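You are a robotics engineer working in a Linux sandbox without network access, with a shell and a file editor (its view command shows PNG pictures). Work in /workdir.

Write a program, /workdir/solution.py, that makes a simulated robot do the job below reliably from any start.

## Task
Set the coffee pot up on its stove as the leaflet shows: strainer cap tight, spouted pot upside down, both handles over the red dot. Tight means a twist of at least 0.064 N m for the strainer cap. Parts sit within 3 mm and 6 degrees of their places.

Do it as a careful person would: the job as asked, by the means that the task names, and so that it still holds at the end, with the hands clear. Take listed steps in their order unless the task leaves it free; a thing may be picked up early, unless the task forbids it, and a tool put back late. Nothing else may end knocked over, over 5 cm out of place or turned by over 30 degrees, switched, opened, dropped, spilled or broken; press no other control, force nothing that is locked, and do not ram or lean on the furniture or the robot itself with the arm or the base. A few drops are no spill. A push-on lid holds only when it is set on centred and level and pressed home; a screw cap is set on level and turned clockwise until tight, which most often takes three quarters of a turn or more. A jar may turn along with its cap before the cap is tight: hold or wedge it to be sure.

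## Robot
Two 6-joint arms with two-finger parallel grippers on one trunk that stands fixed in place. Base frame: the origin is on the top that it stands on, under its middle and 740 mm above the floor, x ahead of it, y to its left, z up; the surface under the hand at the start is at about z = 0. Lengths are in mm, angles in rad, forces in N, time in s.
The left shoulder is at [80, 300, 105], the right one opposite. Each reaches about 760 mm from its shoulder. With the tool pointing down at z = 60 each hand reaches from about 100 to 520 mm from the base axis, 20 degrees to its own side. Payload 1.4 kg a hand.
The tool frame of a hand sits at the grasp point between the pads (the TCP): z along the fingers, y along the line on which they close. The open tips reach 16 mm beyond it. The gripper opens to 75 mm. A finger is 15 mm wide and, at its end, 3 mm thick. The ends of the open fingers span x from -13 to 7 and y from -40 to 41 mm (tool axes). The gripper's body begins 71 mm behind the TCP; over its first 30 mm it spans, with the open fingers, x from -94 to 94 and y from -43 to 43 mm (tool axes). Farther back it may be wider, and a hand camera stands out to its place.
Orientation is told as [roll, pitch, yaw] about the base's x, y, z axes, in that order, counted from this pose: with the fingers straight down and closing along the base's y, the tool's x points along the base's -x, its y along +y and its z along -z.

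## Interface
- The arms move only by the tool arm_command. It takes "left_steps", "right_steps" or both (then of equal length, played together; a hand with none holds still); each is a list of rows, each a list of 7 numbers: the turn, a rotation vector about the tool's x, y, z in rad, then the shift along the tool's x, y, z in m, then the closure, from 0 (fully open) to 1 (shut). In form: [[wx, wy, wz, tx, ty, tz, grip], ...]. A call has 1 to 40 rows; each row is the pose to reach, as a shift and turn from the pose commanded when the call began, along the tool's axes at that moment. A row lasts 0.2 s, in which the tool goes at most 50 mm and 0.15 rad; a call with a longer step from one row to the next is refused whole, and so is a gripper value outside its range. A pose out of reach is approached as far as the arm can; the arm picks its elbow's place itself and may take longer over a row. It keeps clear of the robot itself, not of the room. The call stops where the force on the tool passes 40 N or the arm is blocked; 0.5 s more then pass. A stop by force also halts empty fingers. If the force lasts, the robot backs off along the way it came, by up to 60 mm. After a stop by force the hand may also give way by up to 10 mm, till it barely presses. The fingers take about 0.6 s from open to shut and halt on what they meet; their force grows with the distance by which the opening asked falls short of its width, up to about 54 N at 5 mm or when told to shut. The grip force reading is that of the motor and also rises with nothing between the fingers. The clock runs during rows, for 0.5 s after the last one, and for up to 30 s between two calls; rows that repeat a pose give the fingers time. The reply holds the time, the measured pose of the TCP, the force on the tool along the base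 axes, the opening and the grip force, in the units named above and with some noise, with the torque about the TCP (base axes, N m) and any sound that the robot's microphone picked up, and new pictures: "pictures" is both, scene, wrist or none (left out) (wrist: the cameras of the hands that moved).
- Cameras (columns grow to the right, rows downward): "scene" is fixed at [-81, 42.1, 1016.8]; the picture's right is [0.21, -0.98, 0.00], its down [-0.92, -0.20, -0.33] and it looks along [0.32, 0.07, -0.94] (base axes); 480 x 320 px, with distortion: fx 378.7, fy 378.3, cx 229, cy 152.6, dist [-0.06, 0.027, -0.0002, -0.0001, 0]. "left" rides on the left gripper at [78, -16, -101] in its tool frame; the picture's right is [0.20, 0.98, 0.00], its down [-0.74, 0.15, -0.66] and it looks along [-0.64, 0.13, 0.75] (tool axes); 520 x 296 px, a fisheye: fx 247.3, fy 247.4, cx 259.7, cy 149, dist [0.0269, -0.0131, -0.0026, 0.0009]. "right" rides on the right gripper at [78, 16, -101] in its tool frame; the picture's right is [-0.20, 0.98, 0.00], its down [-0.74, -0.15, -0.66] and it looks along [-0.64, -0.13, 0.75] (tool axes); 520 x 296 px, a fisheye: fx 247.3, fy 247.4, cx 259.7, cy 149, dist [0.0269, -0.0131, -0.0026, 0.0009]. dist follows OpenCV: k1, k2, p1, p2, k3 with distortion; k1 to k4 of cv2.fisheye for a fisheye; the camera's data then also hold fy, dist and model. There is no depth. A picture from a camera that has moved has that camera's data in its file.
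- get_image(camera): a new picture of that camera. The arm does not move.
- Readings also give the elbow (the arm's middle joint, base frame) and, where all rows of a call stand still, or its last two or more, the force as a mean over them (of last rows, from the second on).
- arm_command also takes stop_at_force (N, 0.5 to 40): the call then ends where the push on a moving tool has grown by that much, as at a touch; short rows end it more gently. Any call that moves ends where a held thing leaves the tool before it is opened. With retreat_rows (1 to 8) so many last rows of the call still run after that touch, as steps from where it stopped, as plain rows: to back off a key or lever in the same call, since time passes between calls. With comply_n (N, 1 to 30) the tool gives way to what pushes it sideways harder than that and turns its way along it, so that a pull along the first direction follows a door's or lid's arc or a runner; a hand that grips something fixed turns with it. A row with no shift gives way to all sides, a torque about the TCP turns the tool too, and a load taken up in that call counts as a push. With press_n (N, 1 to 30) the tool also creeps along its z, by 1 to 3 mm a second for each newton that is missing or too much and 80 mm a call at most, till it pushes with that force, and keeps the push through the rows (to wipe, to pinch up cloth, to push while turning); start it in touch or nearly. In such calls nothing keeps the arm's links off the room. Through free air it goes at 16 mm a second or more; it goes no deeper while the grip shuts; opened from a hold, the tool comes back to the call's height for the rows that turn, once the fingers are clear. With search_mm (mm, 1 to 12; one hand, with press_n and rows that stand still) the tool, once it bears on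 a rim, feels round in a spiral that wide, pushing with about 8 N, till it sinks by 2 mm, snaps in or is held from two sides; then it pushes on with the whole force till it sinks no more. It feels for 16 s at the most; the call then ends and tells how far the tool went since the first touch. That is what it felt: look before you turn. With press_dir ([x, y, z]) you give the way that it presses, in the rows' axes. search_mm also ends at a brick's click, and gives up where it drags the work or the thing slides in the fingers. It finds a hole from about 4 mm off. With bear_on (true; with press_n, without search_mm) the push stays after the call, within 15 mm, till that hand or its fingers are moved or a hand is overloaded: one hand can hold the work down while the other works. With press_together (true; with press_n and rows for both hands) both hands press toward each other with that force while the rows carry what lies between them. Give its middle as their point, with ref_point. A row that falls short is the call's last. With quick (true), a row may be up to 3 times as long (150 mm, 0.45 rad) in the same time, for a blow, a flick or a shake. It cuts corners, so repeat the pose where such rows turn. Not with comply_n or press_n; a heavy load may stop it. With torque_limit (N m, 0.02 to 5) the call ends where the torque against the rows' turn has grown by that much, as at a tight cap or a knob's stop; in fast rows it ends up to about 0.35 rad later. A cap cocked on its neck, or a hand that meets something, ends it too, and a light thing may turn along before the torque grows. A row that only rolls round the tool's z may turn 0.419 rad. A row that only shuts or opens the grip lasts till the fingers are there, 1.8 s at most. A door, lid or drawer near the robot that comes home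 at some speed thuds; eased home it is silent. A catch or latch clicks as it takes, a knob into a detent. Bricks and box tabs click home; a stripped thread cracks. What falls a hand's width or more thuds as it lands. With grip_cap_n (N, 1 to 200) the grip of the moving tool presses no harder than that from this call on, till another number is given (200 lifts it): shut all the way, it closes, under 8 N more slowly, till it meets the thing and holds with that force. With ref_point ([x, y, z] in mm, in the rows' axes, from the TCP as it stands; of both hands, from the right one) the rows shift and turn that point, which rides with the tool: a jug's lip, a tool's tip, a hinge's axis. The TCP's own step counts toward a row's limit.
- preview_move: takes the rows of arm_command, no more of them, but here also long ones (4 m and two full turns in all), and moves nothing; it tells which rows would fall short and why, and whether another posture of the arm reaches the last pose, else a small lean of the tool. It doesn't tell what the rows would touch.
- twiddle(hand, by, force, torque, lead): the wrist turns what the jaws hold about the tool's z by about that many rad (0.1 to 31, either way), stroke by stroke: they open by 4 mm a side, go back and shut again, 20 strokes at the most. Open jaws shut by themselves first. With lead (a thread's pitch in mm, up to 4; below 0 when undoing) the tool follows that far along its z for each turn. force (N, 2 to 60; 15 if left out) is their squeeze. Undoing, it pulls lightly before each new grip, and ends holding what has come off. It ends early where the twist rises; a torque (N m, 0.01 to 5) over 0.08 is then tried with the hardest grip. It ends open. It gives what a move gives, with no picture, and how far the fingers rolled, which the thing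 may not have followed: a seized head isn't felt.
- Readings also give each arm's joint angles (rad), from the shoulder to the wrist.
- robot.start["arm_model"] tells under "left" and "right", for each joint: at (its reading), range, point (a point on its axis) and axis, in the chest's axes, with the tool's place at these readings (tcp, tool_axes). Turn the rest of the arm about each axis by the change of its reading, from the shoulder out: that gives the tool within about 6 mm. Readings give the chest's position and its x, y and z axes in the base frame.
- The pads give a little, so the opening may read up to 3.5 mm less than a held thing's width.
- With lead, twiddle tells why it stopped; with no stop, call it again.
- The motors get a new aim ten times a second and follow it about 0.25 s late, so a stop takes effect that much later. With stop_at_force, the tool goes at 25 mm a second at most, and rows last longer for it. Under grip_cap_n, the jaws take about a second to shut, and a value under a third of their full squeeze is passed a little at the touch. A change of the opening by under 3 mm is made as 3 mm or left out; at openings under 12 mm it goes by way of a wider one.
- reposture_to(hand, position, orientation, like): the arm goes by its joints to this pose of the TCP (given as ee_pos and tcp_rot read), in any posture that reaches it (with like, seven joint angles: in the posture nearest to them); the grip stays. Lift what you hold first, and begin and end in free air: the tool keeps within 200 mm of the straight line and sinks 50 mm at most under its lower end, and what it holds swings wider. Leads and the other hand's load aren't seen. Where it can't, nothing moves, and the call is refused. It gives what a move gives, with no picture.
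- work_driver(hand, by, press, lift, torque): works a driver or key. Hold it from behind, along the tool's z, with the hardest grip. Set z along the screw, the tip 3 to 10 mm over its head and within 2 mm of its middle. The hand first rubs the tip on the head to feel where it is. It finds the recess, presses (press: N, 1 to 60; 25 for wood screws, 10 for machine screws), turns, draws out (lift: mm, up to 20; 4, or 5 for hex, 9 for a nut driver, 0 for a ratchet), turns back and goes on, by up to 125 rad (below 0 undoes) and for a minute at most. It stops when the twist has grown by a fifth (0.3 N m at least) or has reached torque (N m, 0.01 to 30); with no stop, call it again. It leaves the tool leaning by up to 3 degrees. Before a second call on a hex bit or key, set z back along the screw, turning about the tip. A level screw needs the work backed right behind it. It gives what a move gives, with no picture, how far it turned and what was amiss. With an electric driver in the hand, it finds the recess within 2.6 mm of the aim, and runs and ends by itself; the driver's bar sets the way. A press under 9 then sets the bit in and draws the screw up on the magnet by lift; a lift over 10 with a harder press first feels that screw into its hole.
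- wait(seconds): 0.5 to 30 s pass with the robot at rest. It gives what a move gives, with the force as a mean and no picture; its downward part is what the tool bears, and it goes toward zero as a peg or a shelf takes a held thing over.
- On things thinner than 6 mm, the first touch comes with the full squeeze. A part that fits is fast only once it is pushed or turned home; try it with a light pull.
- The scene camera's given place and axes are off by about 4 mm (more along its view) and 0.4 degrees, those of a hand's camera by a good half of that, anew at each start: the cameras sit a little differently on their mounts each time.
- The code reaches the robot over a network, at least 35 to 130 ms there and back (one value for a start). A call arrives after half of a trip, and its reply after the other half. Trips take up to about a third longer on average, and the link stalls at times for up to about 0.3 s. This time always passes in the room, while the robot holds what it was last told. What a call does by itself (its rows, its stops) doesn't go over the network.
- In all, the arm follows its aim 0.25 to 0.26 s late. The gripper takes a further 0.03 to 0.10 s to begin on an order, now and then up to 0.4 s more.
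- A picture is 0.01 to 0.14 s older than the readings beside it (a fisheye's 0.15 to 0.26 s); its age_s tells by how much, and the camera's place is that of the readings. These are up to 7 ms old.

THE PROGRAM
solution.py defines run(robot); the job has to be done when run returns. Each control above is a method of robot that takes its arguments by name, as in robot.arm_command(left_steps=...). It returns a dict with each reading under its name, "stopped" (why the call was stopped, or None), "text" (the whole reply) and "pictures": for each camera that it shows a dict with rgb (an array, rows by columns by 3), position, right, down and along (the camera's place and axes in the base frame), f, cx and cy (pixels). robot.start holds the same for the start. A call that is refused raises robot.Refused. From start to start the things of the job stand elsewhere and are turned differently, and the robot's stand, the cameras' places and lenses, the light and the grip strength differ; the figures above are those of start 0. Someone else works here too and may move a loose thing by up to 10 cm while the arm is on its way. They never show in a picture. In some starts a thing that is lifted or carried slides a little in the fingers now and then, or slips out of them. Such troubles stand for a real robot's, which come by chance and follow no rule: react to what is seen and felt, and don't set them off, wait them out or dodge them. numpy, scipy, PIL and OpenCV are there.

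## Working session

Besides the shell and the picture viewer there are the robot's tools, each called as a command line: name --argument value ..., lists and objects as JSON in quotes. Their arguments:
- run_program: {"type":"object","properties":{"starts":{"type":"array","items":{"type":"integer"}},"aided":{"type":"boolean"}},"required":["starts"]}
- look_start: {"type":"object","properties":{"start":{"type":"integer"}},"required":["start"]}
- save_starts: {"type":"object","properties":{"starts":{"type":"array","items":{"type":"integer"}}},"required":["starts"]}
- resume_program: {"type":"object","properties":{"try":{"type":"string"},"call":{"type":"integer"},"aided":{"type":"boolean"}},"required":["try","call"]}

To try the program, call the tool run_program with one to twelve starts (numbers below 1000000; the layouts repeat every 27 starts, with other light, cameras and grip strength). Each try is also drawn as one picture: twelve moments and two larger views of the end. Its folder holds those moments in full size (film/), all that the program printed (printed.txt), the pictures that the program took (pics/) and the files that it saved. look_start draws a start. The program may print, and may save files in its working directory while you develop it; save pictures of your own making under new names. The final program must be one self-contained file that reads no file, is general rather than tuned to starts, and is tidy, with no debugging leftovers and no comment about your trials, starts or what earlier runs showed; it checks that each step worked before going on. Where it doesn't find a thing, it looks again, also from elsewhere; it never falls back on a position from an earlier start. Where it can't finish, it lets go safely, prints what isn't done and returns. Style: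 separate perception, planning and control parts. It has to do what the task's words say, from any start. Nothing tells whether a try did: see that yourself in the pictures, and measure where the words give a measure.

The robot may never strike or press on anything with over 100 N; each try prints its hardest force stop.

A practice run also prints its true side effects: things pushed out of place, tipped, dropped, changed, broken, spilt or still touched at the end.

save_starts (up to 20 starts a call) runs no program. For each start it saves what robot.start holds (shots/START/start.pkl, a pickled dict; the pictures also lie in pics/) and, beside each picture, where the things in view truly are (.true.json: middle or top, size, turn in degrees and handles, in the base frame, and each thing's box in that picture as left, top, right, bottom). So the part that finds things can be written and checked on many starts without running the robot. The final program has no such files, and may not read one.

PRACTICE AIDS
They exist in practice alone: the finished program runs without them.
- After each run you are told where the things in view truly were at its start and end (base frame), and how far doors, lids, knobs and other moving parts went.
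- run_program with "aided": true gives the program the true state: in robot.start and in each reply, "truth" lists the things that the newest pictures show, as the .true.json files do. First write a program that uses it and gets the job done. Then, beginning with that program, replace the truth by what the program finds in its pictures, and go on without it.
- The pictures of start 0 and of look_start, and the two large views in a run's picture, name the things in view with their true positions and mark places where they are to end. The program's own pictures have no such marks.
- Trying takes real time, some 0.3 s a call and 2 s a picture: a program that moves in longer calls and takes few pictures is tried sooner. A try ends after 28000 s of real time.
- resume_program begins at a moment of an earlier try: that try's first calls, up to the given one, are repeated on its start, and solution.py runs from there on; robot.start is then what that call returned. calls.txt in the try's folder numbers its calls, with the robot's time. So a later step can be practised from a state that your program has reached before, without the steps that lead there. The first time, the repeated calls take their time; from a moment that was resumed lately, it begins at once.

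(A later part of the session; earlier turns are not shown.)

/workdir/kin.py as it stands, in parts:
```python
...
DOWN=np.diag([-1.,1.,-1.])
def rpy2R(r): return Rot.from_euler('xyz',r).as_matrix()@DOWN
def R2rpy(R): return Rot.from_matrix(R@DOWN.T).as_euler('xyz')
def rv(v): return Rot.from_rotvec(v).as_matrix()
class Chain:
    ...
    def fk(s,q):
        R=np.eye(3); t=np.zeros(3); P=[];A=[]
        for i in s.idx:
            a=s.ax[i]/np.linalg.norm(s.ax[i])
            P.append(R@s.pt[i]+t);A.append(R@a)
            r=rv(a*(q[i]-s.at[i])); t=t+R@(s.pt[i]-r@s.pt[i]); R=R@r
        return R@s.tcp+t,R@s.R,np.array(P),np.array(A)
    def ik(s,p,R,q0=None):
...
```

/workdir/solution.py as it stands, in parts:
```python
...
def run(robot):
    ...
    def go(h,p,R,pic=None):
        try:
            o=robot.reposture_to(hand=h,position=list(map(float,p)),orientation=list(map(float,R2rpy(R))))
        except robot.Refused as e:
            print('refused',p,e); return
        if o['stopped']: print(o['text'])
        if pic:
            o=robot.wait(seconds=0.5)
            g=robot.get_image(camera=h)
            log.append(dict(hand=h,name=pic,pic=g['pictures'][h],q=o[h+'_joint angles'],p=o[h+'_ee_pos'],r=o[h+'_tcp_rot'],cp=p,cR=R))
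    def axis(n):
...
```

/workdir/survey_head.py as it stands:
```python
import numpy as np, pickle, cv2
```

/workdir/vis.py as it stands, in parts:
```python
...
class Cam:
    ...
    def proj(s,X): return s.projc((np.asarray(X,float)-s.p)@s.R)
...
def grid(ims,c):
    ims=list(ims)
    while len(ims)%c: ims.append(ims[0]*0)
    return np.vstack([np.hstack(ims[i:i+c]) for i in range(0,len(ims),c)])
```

```bash
cd /workdir; cat > fitkin.py <<'EOF'
from vis import *
from scipy.optimize import least_squares
D=pickle.load(open('runs/005_start26/log.pkl','rb')); log=D['log']
E,g,poses,C,obs,masks=pickle.load(open('ba5.pkl','rb'))
for h in ['left','right']:
    ch=Chain(D['start'],h); rows=[]
    for l,e,c in zip(log,E,C):
        if l['hand']!=h: continue
        p,R,P,A=ch.fk(np.array(l['q'])); cam=Cam(l['pic']); Rr=rpy2R(l['r'])
        if len(rows)<3: print('fk err',p-l['p'],'cam in tool',Rr.T@(cam.p-l['p']),(Rr.T@cam.R).T.ravel())
        J=np.vstack([np.cross(A,cam.p-P).T,200*A.T])   # per rad
        # gravity torque proxies
        com=[(P[1]+P[2])/2,(P[2]+P[3])/2,P[3],P[4],P[5]*0.6+p*0.4]; ms=[1.0,0.9,0.4,0.4,0.8]
        tau=np.array([sum(m*np.cross((cc-P[j])/1000,[0,0,-9.8])@A[j] for k,(m,cc) in enumerate(zip(ms,com)) if k+1>=j) for j in range(6)])
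        M=np.zeros((6,6)); M[:3,:3]=R; M[3:,3:]=R
        rows.append((J,tau,M,e,c,l))
    for mode in ['off','off+comp','off+comp+base']:
        AA=[];bb=[];Xs=[]
        for J,tau,M,e,c,l in rows:
            cam=Cam(l['pic']); B=np.eye(6); d=cam.p-[250,0,0]; B[:3,3:]=np.array([np.cross(v,d) for v in np.eye(3)]).T/200
            X=np.hstack([J*np.pi/180,M,J*tau*np.pi/180*('comp' in mode),B*('base' in mode)])
            W=np.linalg.cholesky(np.linalg.inv(c+np.diag([.3,.3,.3,.3,.3,.3])**2)).T
            AA.append(W@X);bb.append(W@e);Xs.append(X)
        pr=np.diag(1/np.r_[[4]*6,[2.5]*3,[1]*3,[1]*6,[3]*6])
        w=np.ones(len(AA))
        for it in range(10):
            A=np.vstack([a*k for a,k in zip(AA,w)]+[pr]); b=np.concatenate([a*k for a,k in zip(bb,w)]+[np.zeros(24)])
            x=np.linalg.lstsq(A,b,rcond=None)[0]; chi=np.array([np.sum((a@x-y)**2) for a,y in zip(AA,bb)]); w=1/np.sqrt(1+chi/20)
        print(h,mode,'chi',np.median(chi).round(1),'\n off',x[:6],'\n mount',x[6:12],'\n comp',x[12:18],'\n base',x[18:])
    for (J,tau,M,e,c,l),X,k in zip(rows,Xs,chi):
        if np.sqrt(np.diag(c)).max()<1.1: r=e-X@x; print(l['name'][-6:],np.round(r[:3],1),np.round(np.degrees(r[3:]/200),2),k.round(1),tau.round(1))
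EOF
python3 fitkin.py
```

```text
fk err [-0.105  0.139 -0.122] cam in tool [ 78.178 -15.915 -99.687] [ 0.202  0.979  0.    -0.738  0.153 -0.657 -0.643  0.133  0.754]
fk err [-0.205 -0.475 -0.108] cam in tool [ 78.192 -15.988 -99.78 ] [ 0.201  0.98   0.    -0.738  0.151 -0.657 -0.644  0.132  0.754]
fk err [-0.813  0.048  0.12 ] cam in tool [ 78.757 -16.567 -99.496] [ 0.202  0.979 -0.    -0.738  0.152 -0.657 -0.644  0.133  0.754]
left off chi 47.4 
 off [-0.903  0.503  0.404  0.268 -0.13   3.619] 
 mount [ 2.317  1.056  0.565  0.108  0.22  -0.223] 
 comp [0. 0. 0. 0. 0. 0.] 
 base [0. 0. 0. 0. 0. 0.]
left off+comp chi 34.2 
 off [-0.852 -0.925 -5.201  1.217 -0.106  3.635] 
 mount [ 2.493  1.384  4.843  0.244  0.264 -0.269] 
 comp [-0.     0.208  0.918  0.192  0.584 -0.034] 
 base [0. 0. 0. 0. 0. 0.]
left off+comp+base chi 7.4 
 off [-1.206  0.194  0.01   0.665 -1.06   4.235] 
 mount [ 1.786  1.703  2.129 -0.31   0.61  -0.273] 
 comp [-0.     0.031  0.009  0.27   0.163 -0.014] 
 base [ 0.761  1.949 -0.963  1.776 -3.219 -2.799]
er cap [ 0.6 -0.1 -1.1] [-0.09  0.02  0.2 ] 9.7 [ 0.   5.6  4.8  0.1 -0.1  0. ]
boiler [ 0.5  0.7 -0. ] [-0.09  0.08  0.08] 5.1 [ 0.   5.8  5.   0.   0.  -0. ]
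boiler [-0.1  0.2  0.4] [ 0.01  0.18 -0.21] 6.3 [ 0.   5.3  5.   0.1  0.1 -0. ]
boiler [-0.8  0.5  0.7] [ 0.15 -0.17  0.29] 12.3 [ 0.   5.3  5.1  0.1 -0.1 -0. ]
boiler [-0.3  0.9 -0.2] [-0.01 -0.01  0.17] 6.2 [ 0.   4.   5.2  0.1 -0.1  0. ]
boiler [ 0.1  0.6 -0.5] [-0.04 -0.01 -0.26] 6.4 [ 0.   3.2  5.5  0.5 -0.   0. ]
boiler [0.8 1.5 0.3] [-0.07  0.16 -0.09] 11.0 [ 0.   1.3  5.7  0.7 -0.3 -0. ]
boiler [-0.8  1.1  0.5] [ 0.2  -0.01  0.03] 7.3 [0.  1.3 5.7 0.7 0.3 0. ]
 stove [-0.1 -0.3  0.4] [-0.08 -0.17  0.03] 5.4 [ 0.   8.3  5.1  0.   0.  -0. ]
 stove [-0.3 -1.  -0.4] [ 0.16 -0.04 -0.14] 9.7 [0.  7.8 5.1 0.  0.1 0. ]
 stove [-0.  -0.1 -0.3] [-0.17 -0.01  0.1 ] 2.6 [ 0.   7.8  5.1  0.  -0.1 -0. ]
 stove [-2.1 -0.5 -2.1] [ 0.13 -0.66 -0.21] 27.3 [0.  6.6 5.2 0.1 0.1 0. ]
 stove [ 1.2  0.8 -1.9] [-0.37  0.44  0.14] 17.3 [ 0.   6.6  5.2  0.1 -0.1 -0. ]
 stove [-0.2 -0.5 -0.1] [ 0.   -0.1  -0.16] 5.4 [ 0.   5.8  5.5  0.5 -0.   0. ]
 stove [ 0.2 -0.3 -0.3] [-0.04 -0.11 -0.16] 3.9 [ 0.   3.4  5.9  0.9 -0.   0. ]
 stove [-1.   0.4 -0.5] [-0.23 -0.1   0.07] 6.7 [ 0.   1.5  6.2  1.2 -0.   0. ]
 stove [0.5 0.2 0.6] [-0.07  0.06 -0.01] 3.6 [ 0.   3.7  5.7  0.8 -0.2 -0. ]
 stove [ 1.1 -0.2 -0.1] [-0.07 -0.01 -0.34] 6.4 [0.  3.7 5.7 0.8 0.2 0. ]
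fk err [ 0.067 -0.2    0.051] cam in tool [ 77.648  16.742 -99.906] [-0.204  0.979 -0.    -0.738 -0.154 -0.656 -0.643 -0.134  0.754]
fk err [-0.087  0.134 -0.105] cam in tool [ 77.628  15.993 -99.86 ] [-0.203  0.979  0.001 -0.738 -0.152 -0.657 -0.644 -0.134  0.754]
fk err [-0.203 -0.024  0.327] cam in tool [  77.919   16.917 -100.448] [-0.204  0.979 -0.    -0.739 -0.155 -0.656 -0.642 -0.134  0.755]
right off chi 148.7 
 off [ 1.926 -1.702  2.503 -3.827  0.868 -0.794] 
 mount [ 0.838  0.061 -1.81   0.758 -1.305 -0.064] 
 comp [0. 0. 0. 0. 0. 0.] 
 base [0. 0. 0. 0. 0. 0.]
right off+comp chi 91.9 
 off [ 1.71  -3.87   4.636 -3.687  0.749 -0.884] 
 mount [ 1.534  0.691  1.49   0.891 -0.473 -0.114] 
 comp [-0.     0.217 -0.395  0.807  1.379 -0.023] 
 base [0. 0. 0. 0. 0. 0.]
right off+comp+base chi 12.5 
 off [ 1.605 -0.306 -0.679 -3.239  0.481 -1.945] 
 mount [ 1.249  1.23  -0.219  0.489  0.102 -0.143] 
 comp [-0.     0.049  0.154  0.05   0.075 -0.056] 
 base [-6.009 -4.677  0.53   0.31  -1.709 -4.309]
basket [ 0.  -0.6  0.5] [-0.16 -0.22 -0.25] 15.2 [ 0.   7.3  5.1  0.  -0.   0. ]
basket [-0.3 -1.3  0.4] [-0.02 -0.16 -0.19] 11.7 [ 0.   6.8  5.1  0.  -0.1  0. ]
basket [ 0.5 -1.   1.4] [-0.29  0.22  0.03] 15.1 [ 0.   5.6  5.2  0.1 -0.1  0. ]
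basket [ 0.1 -1.  -0.7] [ 0.17 -0.09 -0.23] 17.0 [ 0.   4.8  5.5  0.5  0.  -0. ]
basket [ 0.9 -1.4 -1.1] [0.34 0.01 0.06] 18.7 [ 0.   2.4  5.9  0.9  0.  -0. ]
basket [-0.8 -0.9 -0. ] [ 0.02 -0.08 -0.09] 3.2 [0.  2.8 5.8 0.7 0.2 0. ]
burner [0.6 0.9 0.8] [-0.15  0.33  0.3 ] 15.8 [ 0.  10.9  5.1  0.  -0.   0. ]
burner [ 0.5 -0.1 -0.5] [ 0.03 -0.12 -0.06] 5.9 [ 0.  10.4  5.1  0.  -0.1 -0. ]
burner [0.7 0.9 0. ] [-0.55  0.01 -0.16] 15.8 [ 0.   9.1  5.2  0.2 -0.1  0. ]
burner [1.8 0.1 1.2] [-0.11  0.38 -0.09] 17.5 [ 0.   8.4  5.5  0.5  0.  -0. ]
burner [ 1.6 -1.1 -0.1] [0.35 0.17 0.18] 12.6 [ 0.   6.   5.8  0.9  0.  -0. ]
burner [0.8 0.8 1.2] [-0.29  0.04  0.27] 7.3 [0.  6.2 5.7 0.8 0.2 0. ]
burner [0.3 0.5 0.4] [-0.02  0.13 -0.04] 2.2 [ 0.   6.2  5.7  0.8 -0.2 -0. ]
 stove [-0.1 -0.1 -0.5] [ 0.14 -0.19 -0.01] 2.8 [ 0.   9.   5.1  0.  -0.   0. ]
 stove [-1.7  0.7 -0.2] [-0.19 -0.37 -0.04] 7.3 [ 0.   8.5  5.1  0.  -0.1 -0. ]
 stove [-1.1  0.5 -0.3] [ 0.03 -0.08  0.36] 21.4 [0.  8.6 5.1 0.  0.1 0. ]
 stove [-0.8 -0.2  0.1] [-0.06 -0.    0.05] 4.0 [ 0.   7.3  5.2  0.1 -0.1 -0. ]
 stove [-1.3  0.5 -0.2] [-0.07 -0.05  0.34] 19.2 [0.  7.3 5.2 0.1 0.1 0. ]
 stove [-0.3 -0.4 -0.6] [ 0.13 -0.07  0.05] 3.1 [ 0.   6.5  5.5  0.5  0.  -0. ]
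 stove [-0.3  0.5  0.8] [-0.26  0.08  0.03] 2.7 [ 0.   4.1  5.9  0.9  0.  -0. ]
 stove [-1.2  0.2  0.4] [ 0.03 -0.13  0.04] 8.9 [0.  4.4 5.7 0.8 0.2 0. ]
 stove [-0.4  0.3 -0.3] [-0.46  0.02  0.24] 13.5 [ 0.   4.4  5.7  0.8 -0.2 -0. ]
```

```bash
cd /workdir; python3 -c "
from vis import *
ims=[]
for i in range(27):
    s=pickle.load(open(f'shots/{i}/start.pkl','rb'))
    if i<10:
      for h in ['left']:
        c=Cam(s['pictures'][h]); R=rpy2R(s[h+'_tcp_rot']); ch=Chain(s,h)
        print(i,h,R.T@(c.p-s[h+'_ee_pos']),ch.R.T@(c.p-ch.tcp),(ch.R.T@c.R).T.ravel(),s[h+'_gripper_width'])
    if i<12: ims.append(cv2.resize(s['pictures']['left']['rgb'][90:150,165:345,::-1],None,fx=2.5,fy=2.5,interpolation=cv2.INTER_CUBIC))
cv2.imwrite('v/a.png',grid(ims,3))
"
cat survey_head.py kin.py > solution.py; cat >> solution.py <<'EOF'
def run(robot):
    log=[]
    def go(h,p,R):
        try: o=robot.reposture_to(hand=h,position=list(map(float,p)),orientation=list(map(float,R2rpy(R))))
        except robot.Refused as e: print('refused',p,e); return
        if o['stopped']: print(o['text'])
    def snap(n,cams):
        o=robot.wait(seconds=0.5)
        log.append(dict(name=n,o=o,pics={c:robot.get_image(camera=c)['pictures'][c] for c in cams}))
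        print(n,o['left_gripper_width'],o['left_ee_pos'],o['left_tcp_rot'],o['right_ee_pos'])
    def grip(h,g): robot.arm_command(**{h+'_steps':[[0,0,0,0,0,0,g]]*4})
    print(robot.arm_command(left_steps=[[0,0,0,0,0,0,0]]*2)['text'])
    go('left',[280,200,150],DOWN)
    go('right',[280,-150,230],rpy2R([0,-1.15,1.45]))
    go('left',[280,60,150],DOWN)
    go('right',[280,-90,200],rpy2R([0,-1.15,1.45]))
    for yaw in [0,-0.8,-1.57,-2.4]:
        go('left',[280,60,150],rpy2R([0,0,yaw])); snap('open%.1f'%yaw,['right','left'])
    go('left',[280,60,150],rpy2R([0,0,-1.57]))
    for g in [0.25,0.32,0.41,0.7,1.0]:
        grip('left',g); snap('g%.2f'%g,['right','left'])
    go('left',[280,60,150],rpy2R([0,0,0])); snap('shut',['right','left','scene'])
    for g in [0.25,0.32,0.41,0.7,1.0]:
        grip('right',g); snap('rg%.2f'%g,['right'])
    pickle.dump(dict(log=log,start=robot.start),open('log.pkl','wb'))
    def pv(h,p,R):
        o=robot.wait(seconds=0.5); R0=rpy2R(o[h+'_tcp_rot']); p0=np.array(o[h+'_ee_pos'])
        r=robot.preview_move(**{h+'_steps':[list(Rot.from_matrix(R0.T@R).as_rotvec())+list(R0.T@(np.array(p)-p0)/1000)+[0]]}); print(p,{k:v for k,v in r.items() if k!='truth'})
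    pv('left',[280,60,100],DOWN); pv('left',[280,60,250],DOWN); pv('left',[60,60,60],DOWN); pv('left',[280,-100,160],DOWN); pv('left',[130,200,20],DOWN)
EOF
```

```text
0 left [ 78.333 -15.843 -99.505] [ 78.447 -15.98  -99.345] [ 0.203  0.979  0.    -0.739  0.153 -0.656 -0.643  0.133  0.755] 75.0
1 left [ 78.345 -16.046 -99.615] [ 78.373 -16.359 -99.752] [ 0.203  0.979  0.001 -0.738  0.154 -0.657 -0.643  0.133  0.754] 74.9
2 left [ 77.634 -15.945 -99.614] [ 77.902 -16.09  -99.449] [ 0.204  0.979 -0.001 -0.739  0.153 -0.656 -0.642  0.134  0.754] 75.1
3 left [ 78.05  -16.224 -99.862] [ 77.983 -16.24  -99.545] [ 0.203  0.979  0.001 -0.739  0.154 -0.656 -0.643  0.133  0.754] 75.1
4 left [ 78.409 -16.497 -99.584] [ 78.451 -16.447 -99.864] [ 0.202  0.979 -0.    -0.739  0.153 -0.657 -0.643  0.133  0.754] 75.1
5 left [ 78.369 -16.072 -99.984] [  78.28   -16.002 -100.193] [ 0.203  0.979  0.002 -0.739  0.154 -0.656 -0.642  0.132  0.755] 74.9
6 left [ 78.541 -16.344 -99.53 ] [ 78.605 -16.288 -99.768] [ 0.204  0.979 -0.    -0.738  0.154 -0.657 -0.643  0.134  0.754] 75.0
7 left [  77.914  -16.202 -100.125] [  77.956  -16.151 -100.1  ] [ 0.204  0.979  0.001 -0.739  0.154 -0.656 -0.643  0.133  0.755] 75.0
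8 left [ 78.138 -15.945 -99.723] [ 78.254 -16.113 -99.697] [ 0.203  0.979  0.001 -0.738  0.153 -0.657 -0.644  0.133  0.754] 75.0
9 left [ 78.237 -16.444 -99.419] [ 77.933 -16.254 -99.833] [ 0.204  0.979  0.    -0.738  0.154 -0.657 -0.643  0.134  0.754] 75.0
```

View /workdir/v/a.png

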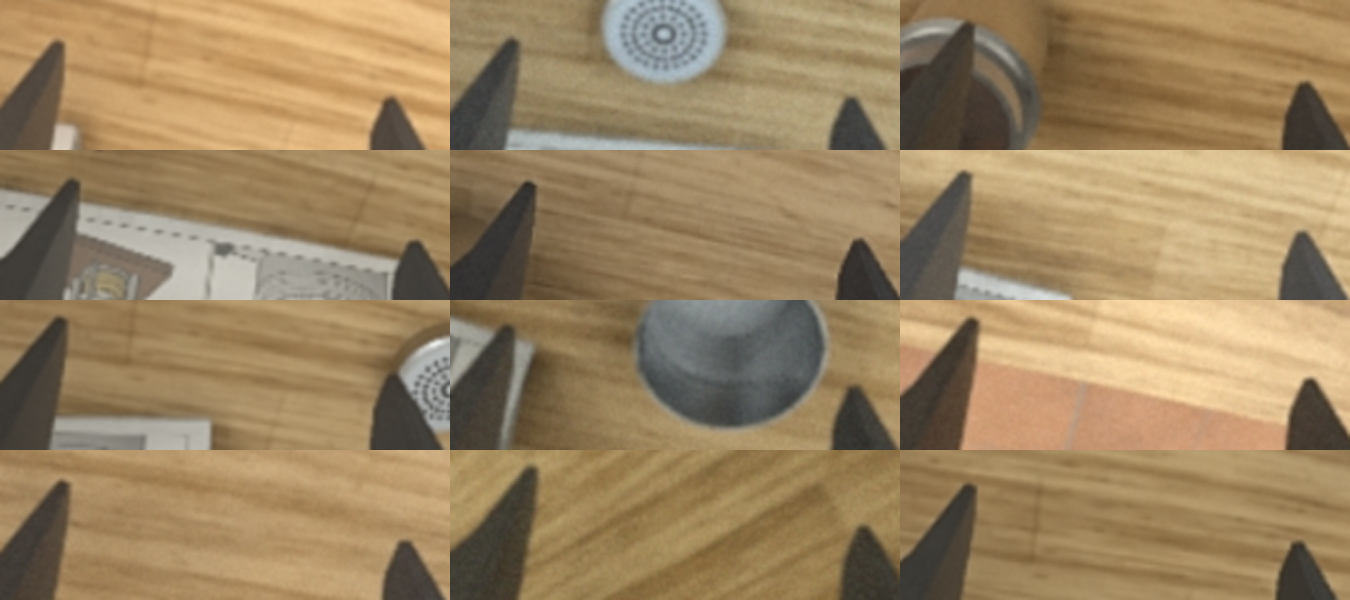

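run_program --starts '[26]' --aided true

```text
start 26: the program ran to its end; ended at 53 s after 72 calls; force stops 0; side effects: none; picture: runs/006_start26/film.png
truly, at the start (base frame, mm): spirit stove middle [181.0, 5.0, 34.0], turned -157.0 degrees; brass burner middle [338.0, -4.0, 12.0], turned 36.0 degrees; water boiler middle [262.0, 167.0, 30.0], turned 33.0 degrees; coffee basket middle [308.0, -159.0, 34.0], turned 118.0 degrees; spouted pot middle [217.0, -384.0, 30.0], turned 78.0 degrees; strainer cap middle [299.0, 330.0, 6.0], turned 154.0 degrees; leaflet middle [554.0, -151.0, 133.0], turned -79.0 degrees
truly, at the end (base frame, mm): spirit stove middle [181.0, 5.0, 34.0], turned -157.0 degrees; brass burner middle [338.0, -4.0, 12.0], turned 36.0 degrees; water boiler middle [262.0, 167.0, 30.0], turned 33.0 degrees; coffee basket middle [308.0, -159.0, 34.0], turned 118.0 degrees; spouted pot middle [217.0, -384.0, 30.0], turned 78.0 degrees; strainer cap middle [299.0, 330.0, 6.0], turned 154.0 degrees; leaflet middle [554.0, -151.0, 133.0], turned -79.0 degrees
151.1] [-0.005, -0.009, -0.787] [281.5, -90.1, 202.0]
open-1.6 75.0 [280.7, 60.5, 146.1] [-0.012, 0.009, -1.559] [281.4, -90.1, 201.8]
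open-2.4 75.0 [280.0, 59.9, 148.3] [-0.012, -0.002, -2.386] [281.0, -90.0, 201.5]
g0.25 56.1 [279.3, 59.6, 150.2] [0.003, -0.005, -1.576] [280.8, -90.0, 201.3]
g0.32 51.1 [279.4, 59.9, 150.2] [0.002, -0.005, -1.576] [280.7, -90.0, 201.1]
g0.41 44.0 [279.6, 59.8, 150.2] [0.003, -0.005, -1.576] [280.6, -90.0, 201.0]
g0.70 22.9 [279.5, 60.2, 150.5] [0.002, -0.005, -1.574] [280.8, -90.1, 200.9]
g1.00 0.0 [279.5, 59.9, 150.5] [0.002, -0.005, -1.573] [280.8, -90.0, 200.8]
shut 0.0 [279.7, 58.1, 150.0] [-0.003, -0.002, -0.01] [280.7, -90.0, 200.7]
rg0.25 0.0 [279.8, 58.3, 150.0] [-0.003, -0.002, -0.01] [281.4, -90.3, 200.9]
rg0.32 0.0 [279.8, 58.4, 149.9] [-0.002, -0.002, -0.01] [281.3, -90.2, 200.8]
rg0.41 0.0 [279.7, 58.4, 149.8] [-0.002, -0.002, -0.01] [281.7, -90.5, 201.1]
rg0.70 0.0 [279.7, 58.5, 149.7] [-0.002, -0.002, -0.009] [281.2, -90.1, 201.0]
rg1.00 0.0 [279.7, 58.6, 149.7] [-0.002, 0.0, -0.009] [281.3, -90.3, 200.9]
[280, 60, 100] {'stopped': None, 'text': 'every row is in reach', 'every row is in reach': '', 'pictures': {}}
[280, 60, 250] {'stopped': None, 'text': 'left hand would fall short: row 1 (row 1: joint 4 at its end (1 is at the shoulder); short by 86.0 mm and 0.0 rad; no clear posture reaches the last pose from here; it does with the tool turned by [-0.524, 0.0, 0.0] rad about the base axes)', 'left hand would fall short': 'row 1 (row 1: joint 4 at its end (1 is at the shoulder); short by 86.0 mm and 0.0 rad; no clear posture reaches the last pose from here; it does with the tool turned by [-0.524, 0.0, 0.0] rad about the base axes)', 'pictures': {}}
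[60, 60, 60] {'stopped': None, 'text': 'every row is in reach', 'every row is in reach': '', 'pictures': {}}
[280, -100, 160] {'stopped': None, 'text': 'left hand would fall short: row 1 (row 1: joint 4 at its end (1 is at the shoulder); short by 117.0 mm and 0.0 rad; no clear posture reaches the last pose from here; it does with the tool turned by [-0.262, 0.0, 0.0] rad about the base axes)', 'left hand would fall short': 'row 1 (row 1: joint 4 at its end (1 is at the shoulder); short by 117.0 mm and 0.0 rad; no clear posture reaches the last pose from here; it does with the tool turned by [-0.262, 0.0, 0.0] rad about the base axes)', 'pictures': {}}
[130, 200, 20] {'stopped': None, 'text': 'every row is in reach', 'every row is in reach': '', 'pictures': {}}
```

```bash
cd /workdir; python3 -c "
from vis import *
D=pickle.load(open('runs/006_start26/log.pkl','rb')); L={l['name']:l for l in D['log']}
print(list(L))
ims=[cv2.resize(L[n]['pics']['right']['rgb'][::-1,::-1,::-1],None,fx=1.5,fy=1.5,interpolation=cv2.INTER_CUBIC) for n in ['open0.0','open-0.8','open-1.6','open-2.4','g0.41','shut']]
ims=[np.clip(255*(i/255.)**0.7,0,255).astype(np.uint8) for i in ims]
cv2.imwrite('v/a.png',grid(ims,2))
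"
```

```text
['open0.0', 'open-0.8', 'open-1.6', 'open-2.4', 'g0.25', 'g0.32', 'g0.41', 'g0.70', 'g1.00', 'shut', 'rg0.25', 'rg0.32', 'rg0.41', 'rg0.70', 'rg1.00']
```

View /workdir/v/a.png

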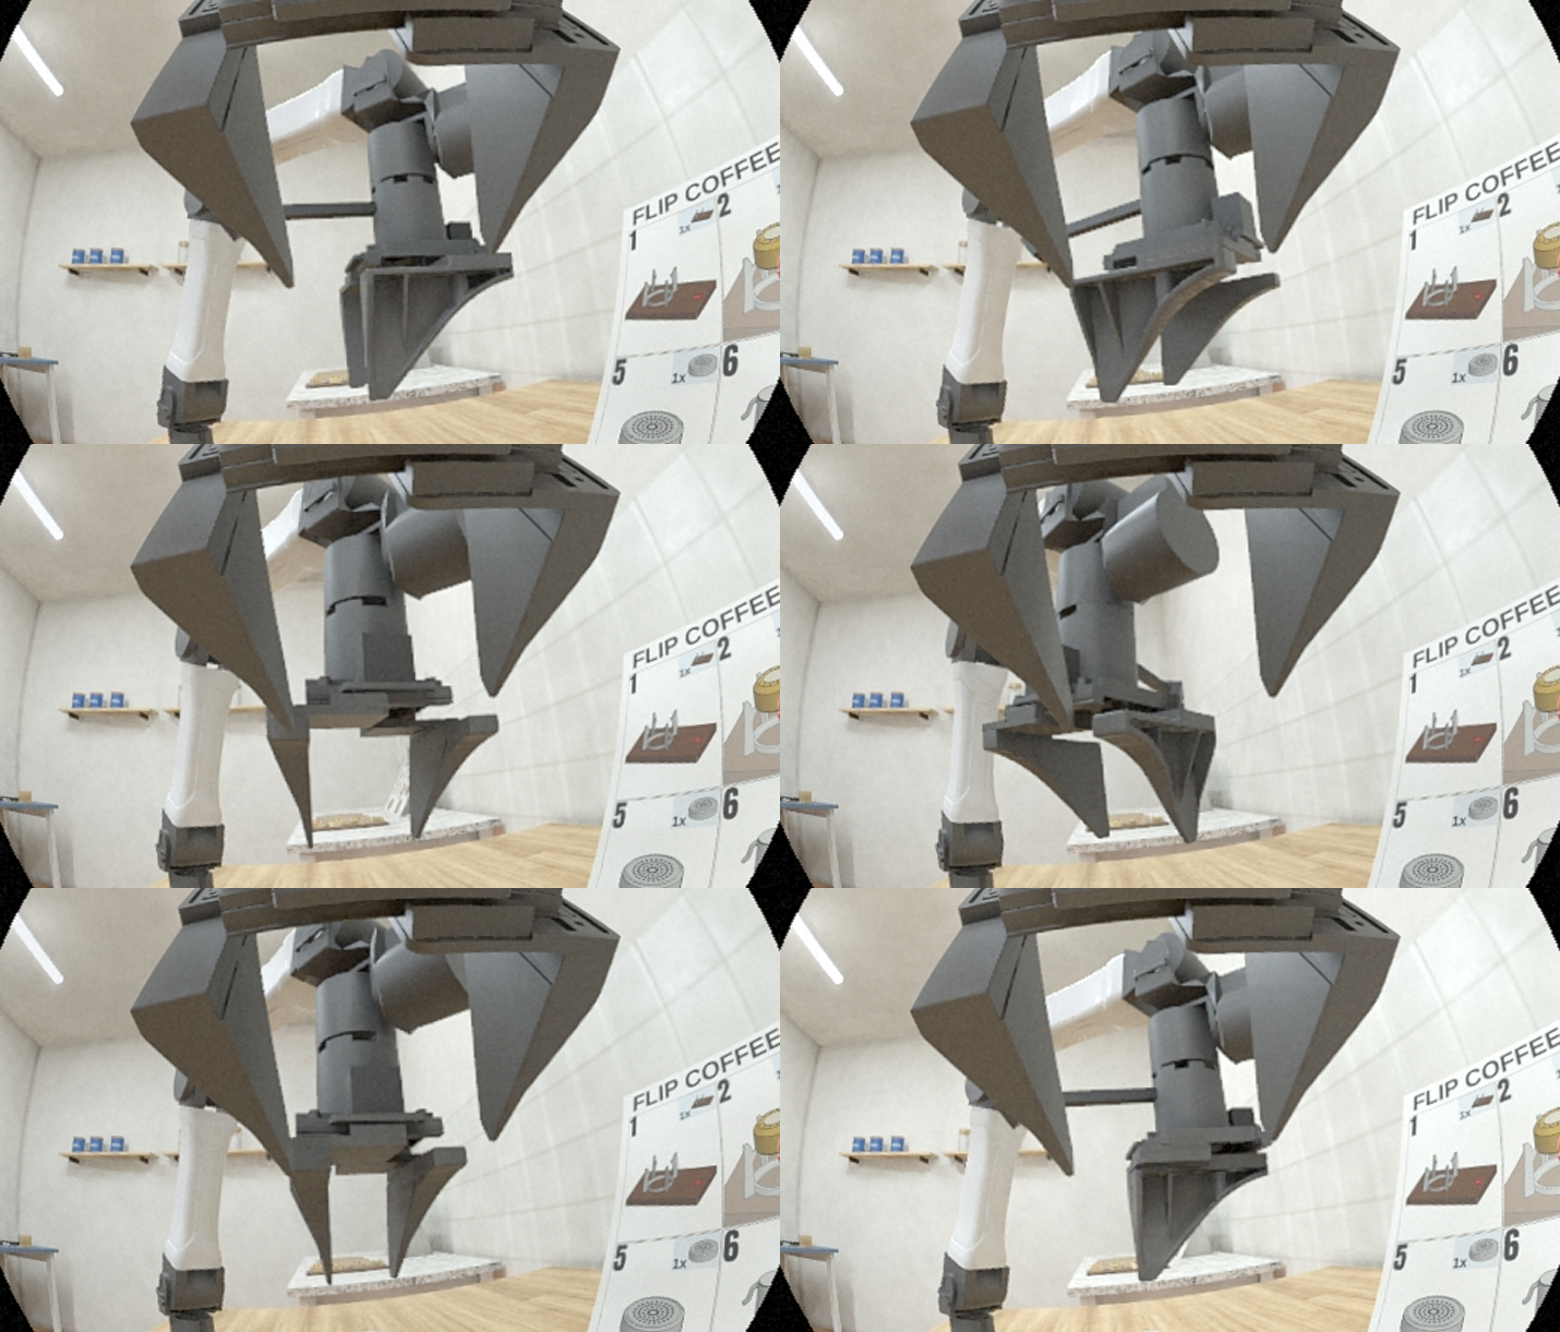

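```bash
cd /workdir; cat > fing.py <<'EOF'
from vis import *
D=pickle.load(open('runs/006_start26/log.pkl','rb')); L={l['name']:l for l in D['log']}
X={'left':([-1.206,0.194,0.01,0.665,-1.06,4.235],[1.786,1.703,2.129,-0.31,0.61,-0.273],[0.761,1.949,-0.963,1.776,-3.219,-2.799],[0,0.031*7,0.009*5,0,0,0]),
'right':([1.605,-0.306,-0.679,-3.239,0.481,-1.945],[1.249,1.23,-0.219,0.489,0.102,-0.143],[-6.009,-4.677,0.53,0.31,-1.709,-4.309],[0,0.049*7,0.154*5,0,0,0])}
def true(h,o):
    ch=Chain(D['start'],h); q=np.array(o[h+'_joint angles']); off,m,b,c=map(np.array,X[h]); q[ch.idx]+=np.radians(off+c)
    p,R,_,_=ch.fk(q); B=rv(b[3:]/200); return B@(p-[250,0,0])+[250,0,0]+b[:3],B@R,m
def cam(h,l):
    p,R,m=true(h,l['o']); c=Cam(l['pics'][h]); Rr=rpy2R(l['o'][h+'_tcp_rot']); t=Rr.T@(c.p-l['o'][h+'_ee_pos'])
    c.R=R@rv(m[3:]/200)@Rr.T@c.R; c.p=p+R@(t+m[:3]); return c
def plane(c,p,R,f,a0,a1,z0,z1,k=4):
    a=np.arange(a0,a1,1/k); z=np.arange(z0,z1,1/k); A,Z=np.meshgrid(a,z)
    uv=c.proj(f(A,Z)@R.T+p).astype(np.float32); im=cv2.remap(c.rgb[:,:,::-1],uv[...,0],uv[...,1],cv2.INTER_CUBIC)
    im=np.clip(255*(im/255.)**0.6,0,255).astype(np.uint8)
    for v in range(-300,300,20):
        col=(0,0,255) if v==0 else (255,120,0)
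        if a0<=v<a1: cv2.line(im,(int((v-a0)*k),0),(int((v-a0)*k),2000),col,1); cv2.putText(im,str(v),(int((v-a0)*k)+2,12),0,0.4,(0,0,0),1)
        if z0<=v<z1: cv2.line(im,(0,int((v-z0)*k)),(2000,int((v-z0)*k)),col,1); cv2.putText(im,str(v),(2,int((v-z0)*k)-2),0,0.4,(0,0,0),1)
    return im
ims=[]
l=L['shut']; p,R,_=true('left',l['o']); ims.append(plane(cam('right',l),p,R,lambda A,Z:np.stack([A,0*A,Z],-1),-110,110,-150,30,3.4))
l=L['open-1.6']; p,R,_=true('left',l['o']); ims.append(plane(cam('right',l),p,R,lambda A,Z:np.stack([0*A,A,Z],-1),-110,110,-150,30,3.4))
l=L['open0.0']; p,R,_=true('left',l['o'])
for y in [37.5,-37.5]: ims.append(plane(cam('left',l),p,R,lambda A,Z:np.stack([A,0*A+y,Z],-1),-110,110,-90,30,3.4))
cv2.imwrite('v/a.png',np.vstack([np.hstack(ims[:2]),np.hstack(ims[2:])]))
EOF
python3 fing.py
```

```text
(no output)
```

View /workdir/v/a.png

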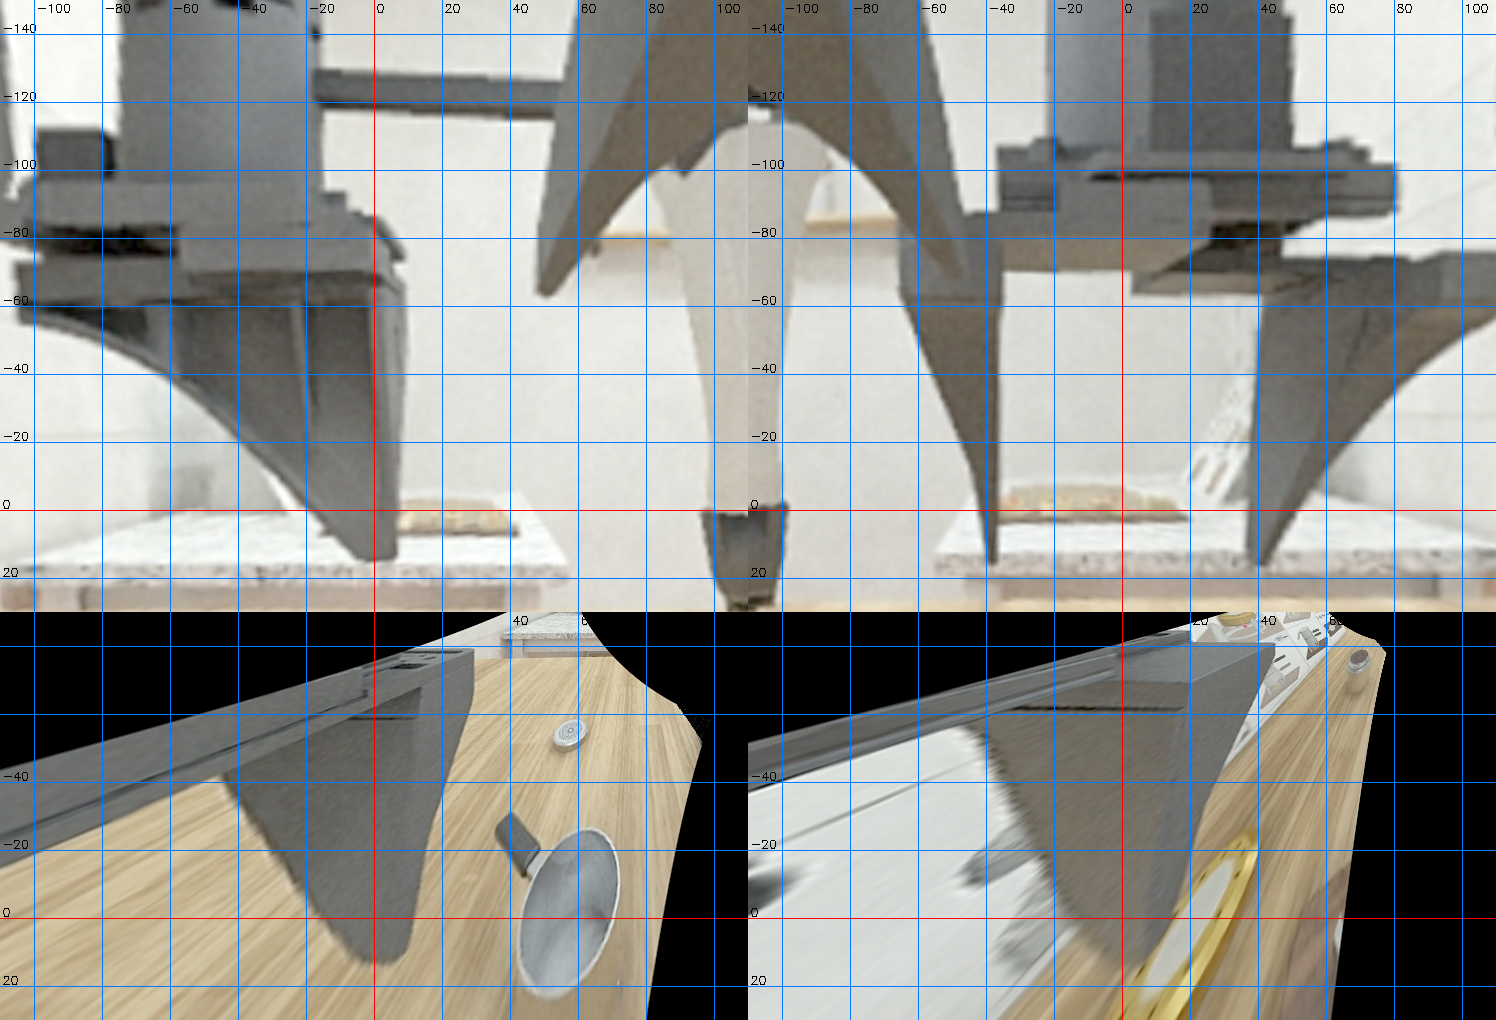

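```bash
cd /workdir
cat survey_head.py kin.py > solution.py; cat >> solution.py <<'EOF'
np.set_printoptions(precision=2,suppress=True,linewidth=170)
def run(robot):
    h='left'; S={}
    def go(p,R):
        o=robot.reposture_to(hand=h,position=list(map(float,p)),orientation=list(map(float,R2rpy(R)))); S['p']=np.array(p,float); S['R']=R; return o
    def rows(path,**k):
        r=[list(Rot.from_matrix(S['R'].T@R).as_rotvec())+list(S['R'].T@(np.array(p)-S['p'])/1000)+[0] for p,R in path]
        o=robot.arm_command(left_steps=r,**k); S['p']=np.array(path[-1][0],float); S['R']=path[-1][1]; return o
    ch=Chain(robot.start,h)
    def rep(t,o):
        q=np.array(o['left_joint angles']); qc=ch.ik(S['p'],S['R'],q)[0]
        print(t,'%.1f'%o['time_s'],'pos',np.array(o['left_ee_pos'])-P0,'err',np.array(o['left_ee_pos'])-S['p'],np.degrees(Rot.from_matrix(rpy2R(o['left_tcp_rot'])@S['R'].T).as_rotvec()),'dq',((q-qc)*1000)[ch.idx].round(),'F',np.array(o['left_wrist_force']),o['stopped'] or '')
    P0=np.array([340,250,150.]); R0=rpy2R([0,-0.39,-0.1])
    rep('go',go(P0,R0))
    for i in range(4): rep('wait',robot.wait(seconds=0.5))
    rep('wait5',robot.wait(seconds=5))
    for ax in range(3):
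        for k in [1,2,3,4,6,8,7,6,5,4,2,0]:
            rep('ax%d %d'%(ax,k),rows([(P0+np.eye(3)[ax]*k,R0)]))
    for k in [20,0,-20,-40,-60,-30,0]:
        rep('z%d'%k,rows([(S['p']+(P0+[0,0,k]-S['p'])*t,R0) for t in np.linspace(0,1,7)[1:]]))
    q0=ch.ik(P0,R0)[0]
    for trial in range(3):
        rep('off',rows([(P0+np.random.randn(3)*10,R0)]*2))
        path=[]
        for k in range(24):
            q=q0.copy(); q[ch.idx]+=np.array([.012,.012,.012,.03,.03,.03])*(1-k/24)*(1 if k%4<2 else -1)
            path.append(ch.fk(q)[:2])
        rep('dither',rows(path+[(P0,R0)]))
EOF
```

```text
(no output)
```

run_program --starts '[26]'

```text
start 26: the program ran to its end; ended at 73 s after 55 calls; force stops 0; side effects: none; picture: runs/007_start26/film.png
truly, at the start (base frame, mm): spirit stove middle [181.0, 5.0, 34.0], turned -157.0 degrees; brass burner middle [338.0, -4.0, 12.0], turned 36.0 degrees; water boiler middle [262.0, 167.0, 30.0], turned 33.0 degrees; coffee basket middle [308.0, -159.0, 34.0], turned 118.0 degrees; spouted pot middle [217.0, -384.0, 30.0], turned 78.0 degrees; strainer cap middle [299.0, 330.0, 6.0], turned 154.0 degrees; leaflet middle [554.0, -151.0, 133.0], turned -79.0 degrees
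truly, at the end (base frame, mm): spirit stove middle [181.0, 5.0, 34.0], turned -157.0 degrees; brass burner middle [338.0, -4.0, 12.0], turned 36.0 degrees; water boiler middle [262.0, 167.0, 30.0], turned 33.0 degrees; coffee basket middle [308.0, -159.0, 34.0], turned 118.0 degrees; spouted pot middle [217.0, -384.0, 30.0], turned 78.0 degrees; strainer cap middle [299.0, 330.0, 6.0], turned 154.0 degrees; leaflet middle [554.0, -151.0, 133.0], turned -79.0 degrees
] dq [ -3.   1.  18. -13.  -5.  -7.] F [-0.9  0.6 -2.6] 
ax2 8 35.5 pos [-0.3  0.5  3.5] err [-0.3  0.5 -4.5] [-0.08  0.24 -0.33] dq [ -3.   0.  17. -12.  -5.  -7.] F [-0.5  0.8 -0.7] 
ax2 7 36.3 pos [-0.3  0.5  3.5] err [-0.3  0.5 -3.5] [-0.08  0.24 -0.33] dq [-3.  1. 13. -8. -5. -7.] F [1.5 1.2 0.3] 
ax2 6 37.1 pos [-0.3  0.5  3.5] err [-0.3  0.5 -2.5] [-0.08  0.24 -0.33] dq [-3.  1.  8. -4. -5. -7.] F [1.9 0.3 1.7] 
ax2 5 37.9 pos [-0.3  0.3  3.4] err [-0.3  0.3 -1.6] [-0.08  0.24 -0.33] dq [-3.  1.  4. -0. -5. -7.] F [0.6 0.3 1.2] 
ax2 4 38.7 pos [-0.3  0.4  3.5] err [-0.3  0.4 -0.5] [-0.08  0.24 -0.33] dq [-3.  2. -0.  2. -5. -7.] F [ 3.  -1.   3.4] 
ax2 2 39.5 pos [-0.2  0.3  2.9] err [-0.2  0.3  0.9] [-0.08  0.24 -0.33] dq [-3.  3. -6.  7. -5. -7.] F [3.2 0.2 2.3] 
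ax2 0 40.4 pos [-0.7  0.5 -0.3] err [-0.7  0.5 -0.3] [-0.06  0.47 -0.33] dq [-3.  3. -1.  6. -5. -7.] F [2.9 0.7 0.7] 
z20 42.2 pos [-0.4  0.5 17.1] err [-0.4  0.5 -2.9] [-0.22 -0.04 -0.37] dq [ -3.  -6.  17. -12.  -5.  -7.] F [-2.2  0.6 -1.9] 
z0 44.0 pos [-0.3  0.1  0.7] err [-0.3  0.1  0.7] [-0.12  0.36 -0.24] dq [-1.  3. -5.  8. -5. -5.] F [1.8 0.  2.3] 
z-20 45.8 pos [ -0.3  -0.2 -19.6] err [-0.3 -0.2  0.4] [-0.16  0.48 -0.26] dq [-1.  5. -8.  9. -5. -4.] F [ 1.8 -0.1  3.2] 
z-40 47.6 pos [ -0.4   0.  -39.9] err [-0.4  0.   0.1] [-0.12  0.36 -0.24] dq [-1.  3. -4.  7. -5. -4.] F [ 2.5 -0.1  1.7] 
z-60 49.4 pos [ -0.3  -0.4 -57.3] err [-0.3 -0.4  2.7] [-0.24 -0.26 -0.26] dq [-1. -6. -6.  7. -5. -4.] F [-1.3  0.4  1.1] 
z-30 51.2 pos [ -1.1   0.3 -35. ] err [-1.1  0.3 -5. ] [-0.1   0.59 -0.24] dq [ -1.   5.  16. -11.  -5.  -5.] F [-2.6  1.2 -2.4] 
z0 53.0 pos [-0.6  0.1 -4.7] err [-0.6  0.1 -4.7] [-0.12  0.36 -0.24] dq [ -3.   1.  18. -13.  -5.  -5.] F [-1.  -0.1 -1.5] 
off 54.0 pos [ 0.1  8.3 -3.7] err [ 1.23 -1.41 -2.76] [0.17 0.1  0.07] dq [  7.   7.   5. -10.   4.   7.] F [ 3.1 -1.3  0.7] 
dither 59.6 pos [-0.6  0.  -1.5] err [-0.6  0.  -1.5] [ 0.05  0.46 -0.06] dq [-0.  3.  2.  3. -0.  0.] F [-0.1 -0.2 -0.6] 
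off 60.6 pos [ 9.  11.  -6.5] err [-5.    0.36 -2.04] [0.19 0.84 0.16] dq [ 2. -8. 13. 11.  4.  4.] F [-3.7  0.3 -1.9] 
dither 66.2 pos [ 0.6 -0.2  0.3] err [ 0.6 -0.2  0.3] [-0.03 -0.29  0.11] dq [ 2. -2.  2. -4.  2.  3.] F [ 1.2 -0.7  1.8] 
off 67.2 pos [-0.4  9.9 -1.1] err [ 1.55 -0.56 -1.02] [0.37 0.02 0.27] dq [ 5.  5. -1. -4.  9.  8.] F [ 2.2 -0.4  1.3] 
dither 72.8 pos [-1.5 -0.5 -1.6] err [-1.5 -0.5 -1.6] [0.05 0.46 0.06] dq [ 2.  1.  4.  3. -0.  2.] F [0.3 0.  0.7]
```

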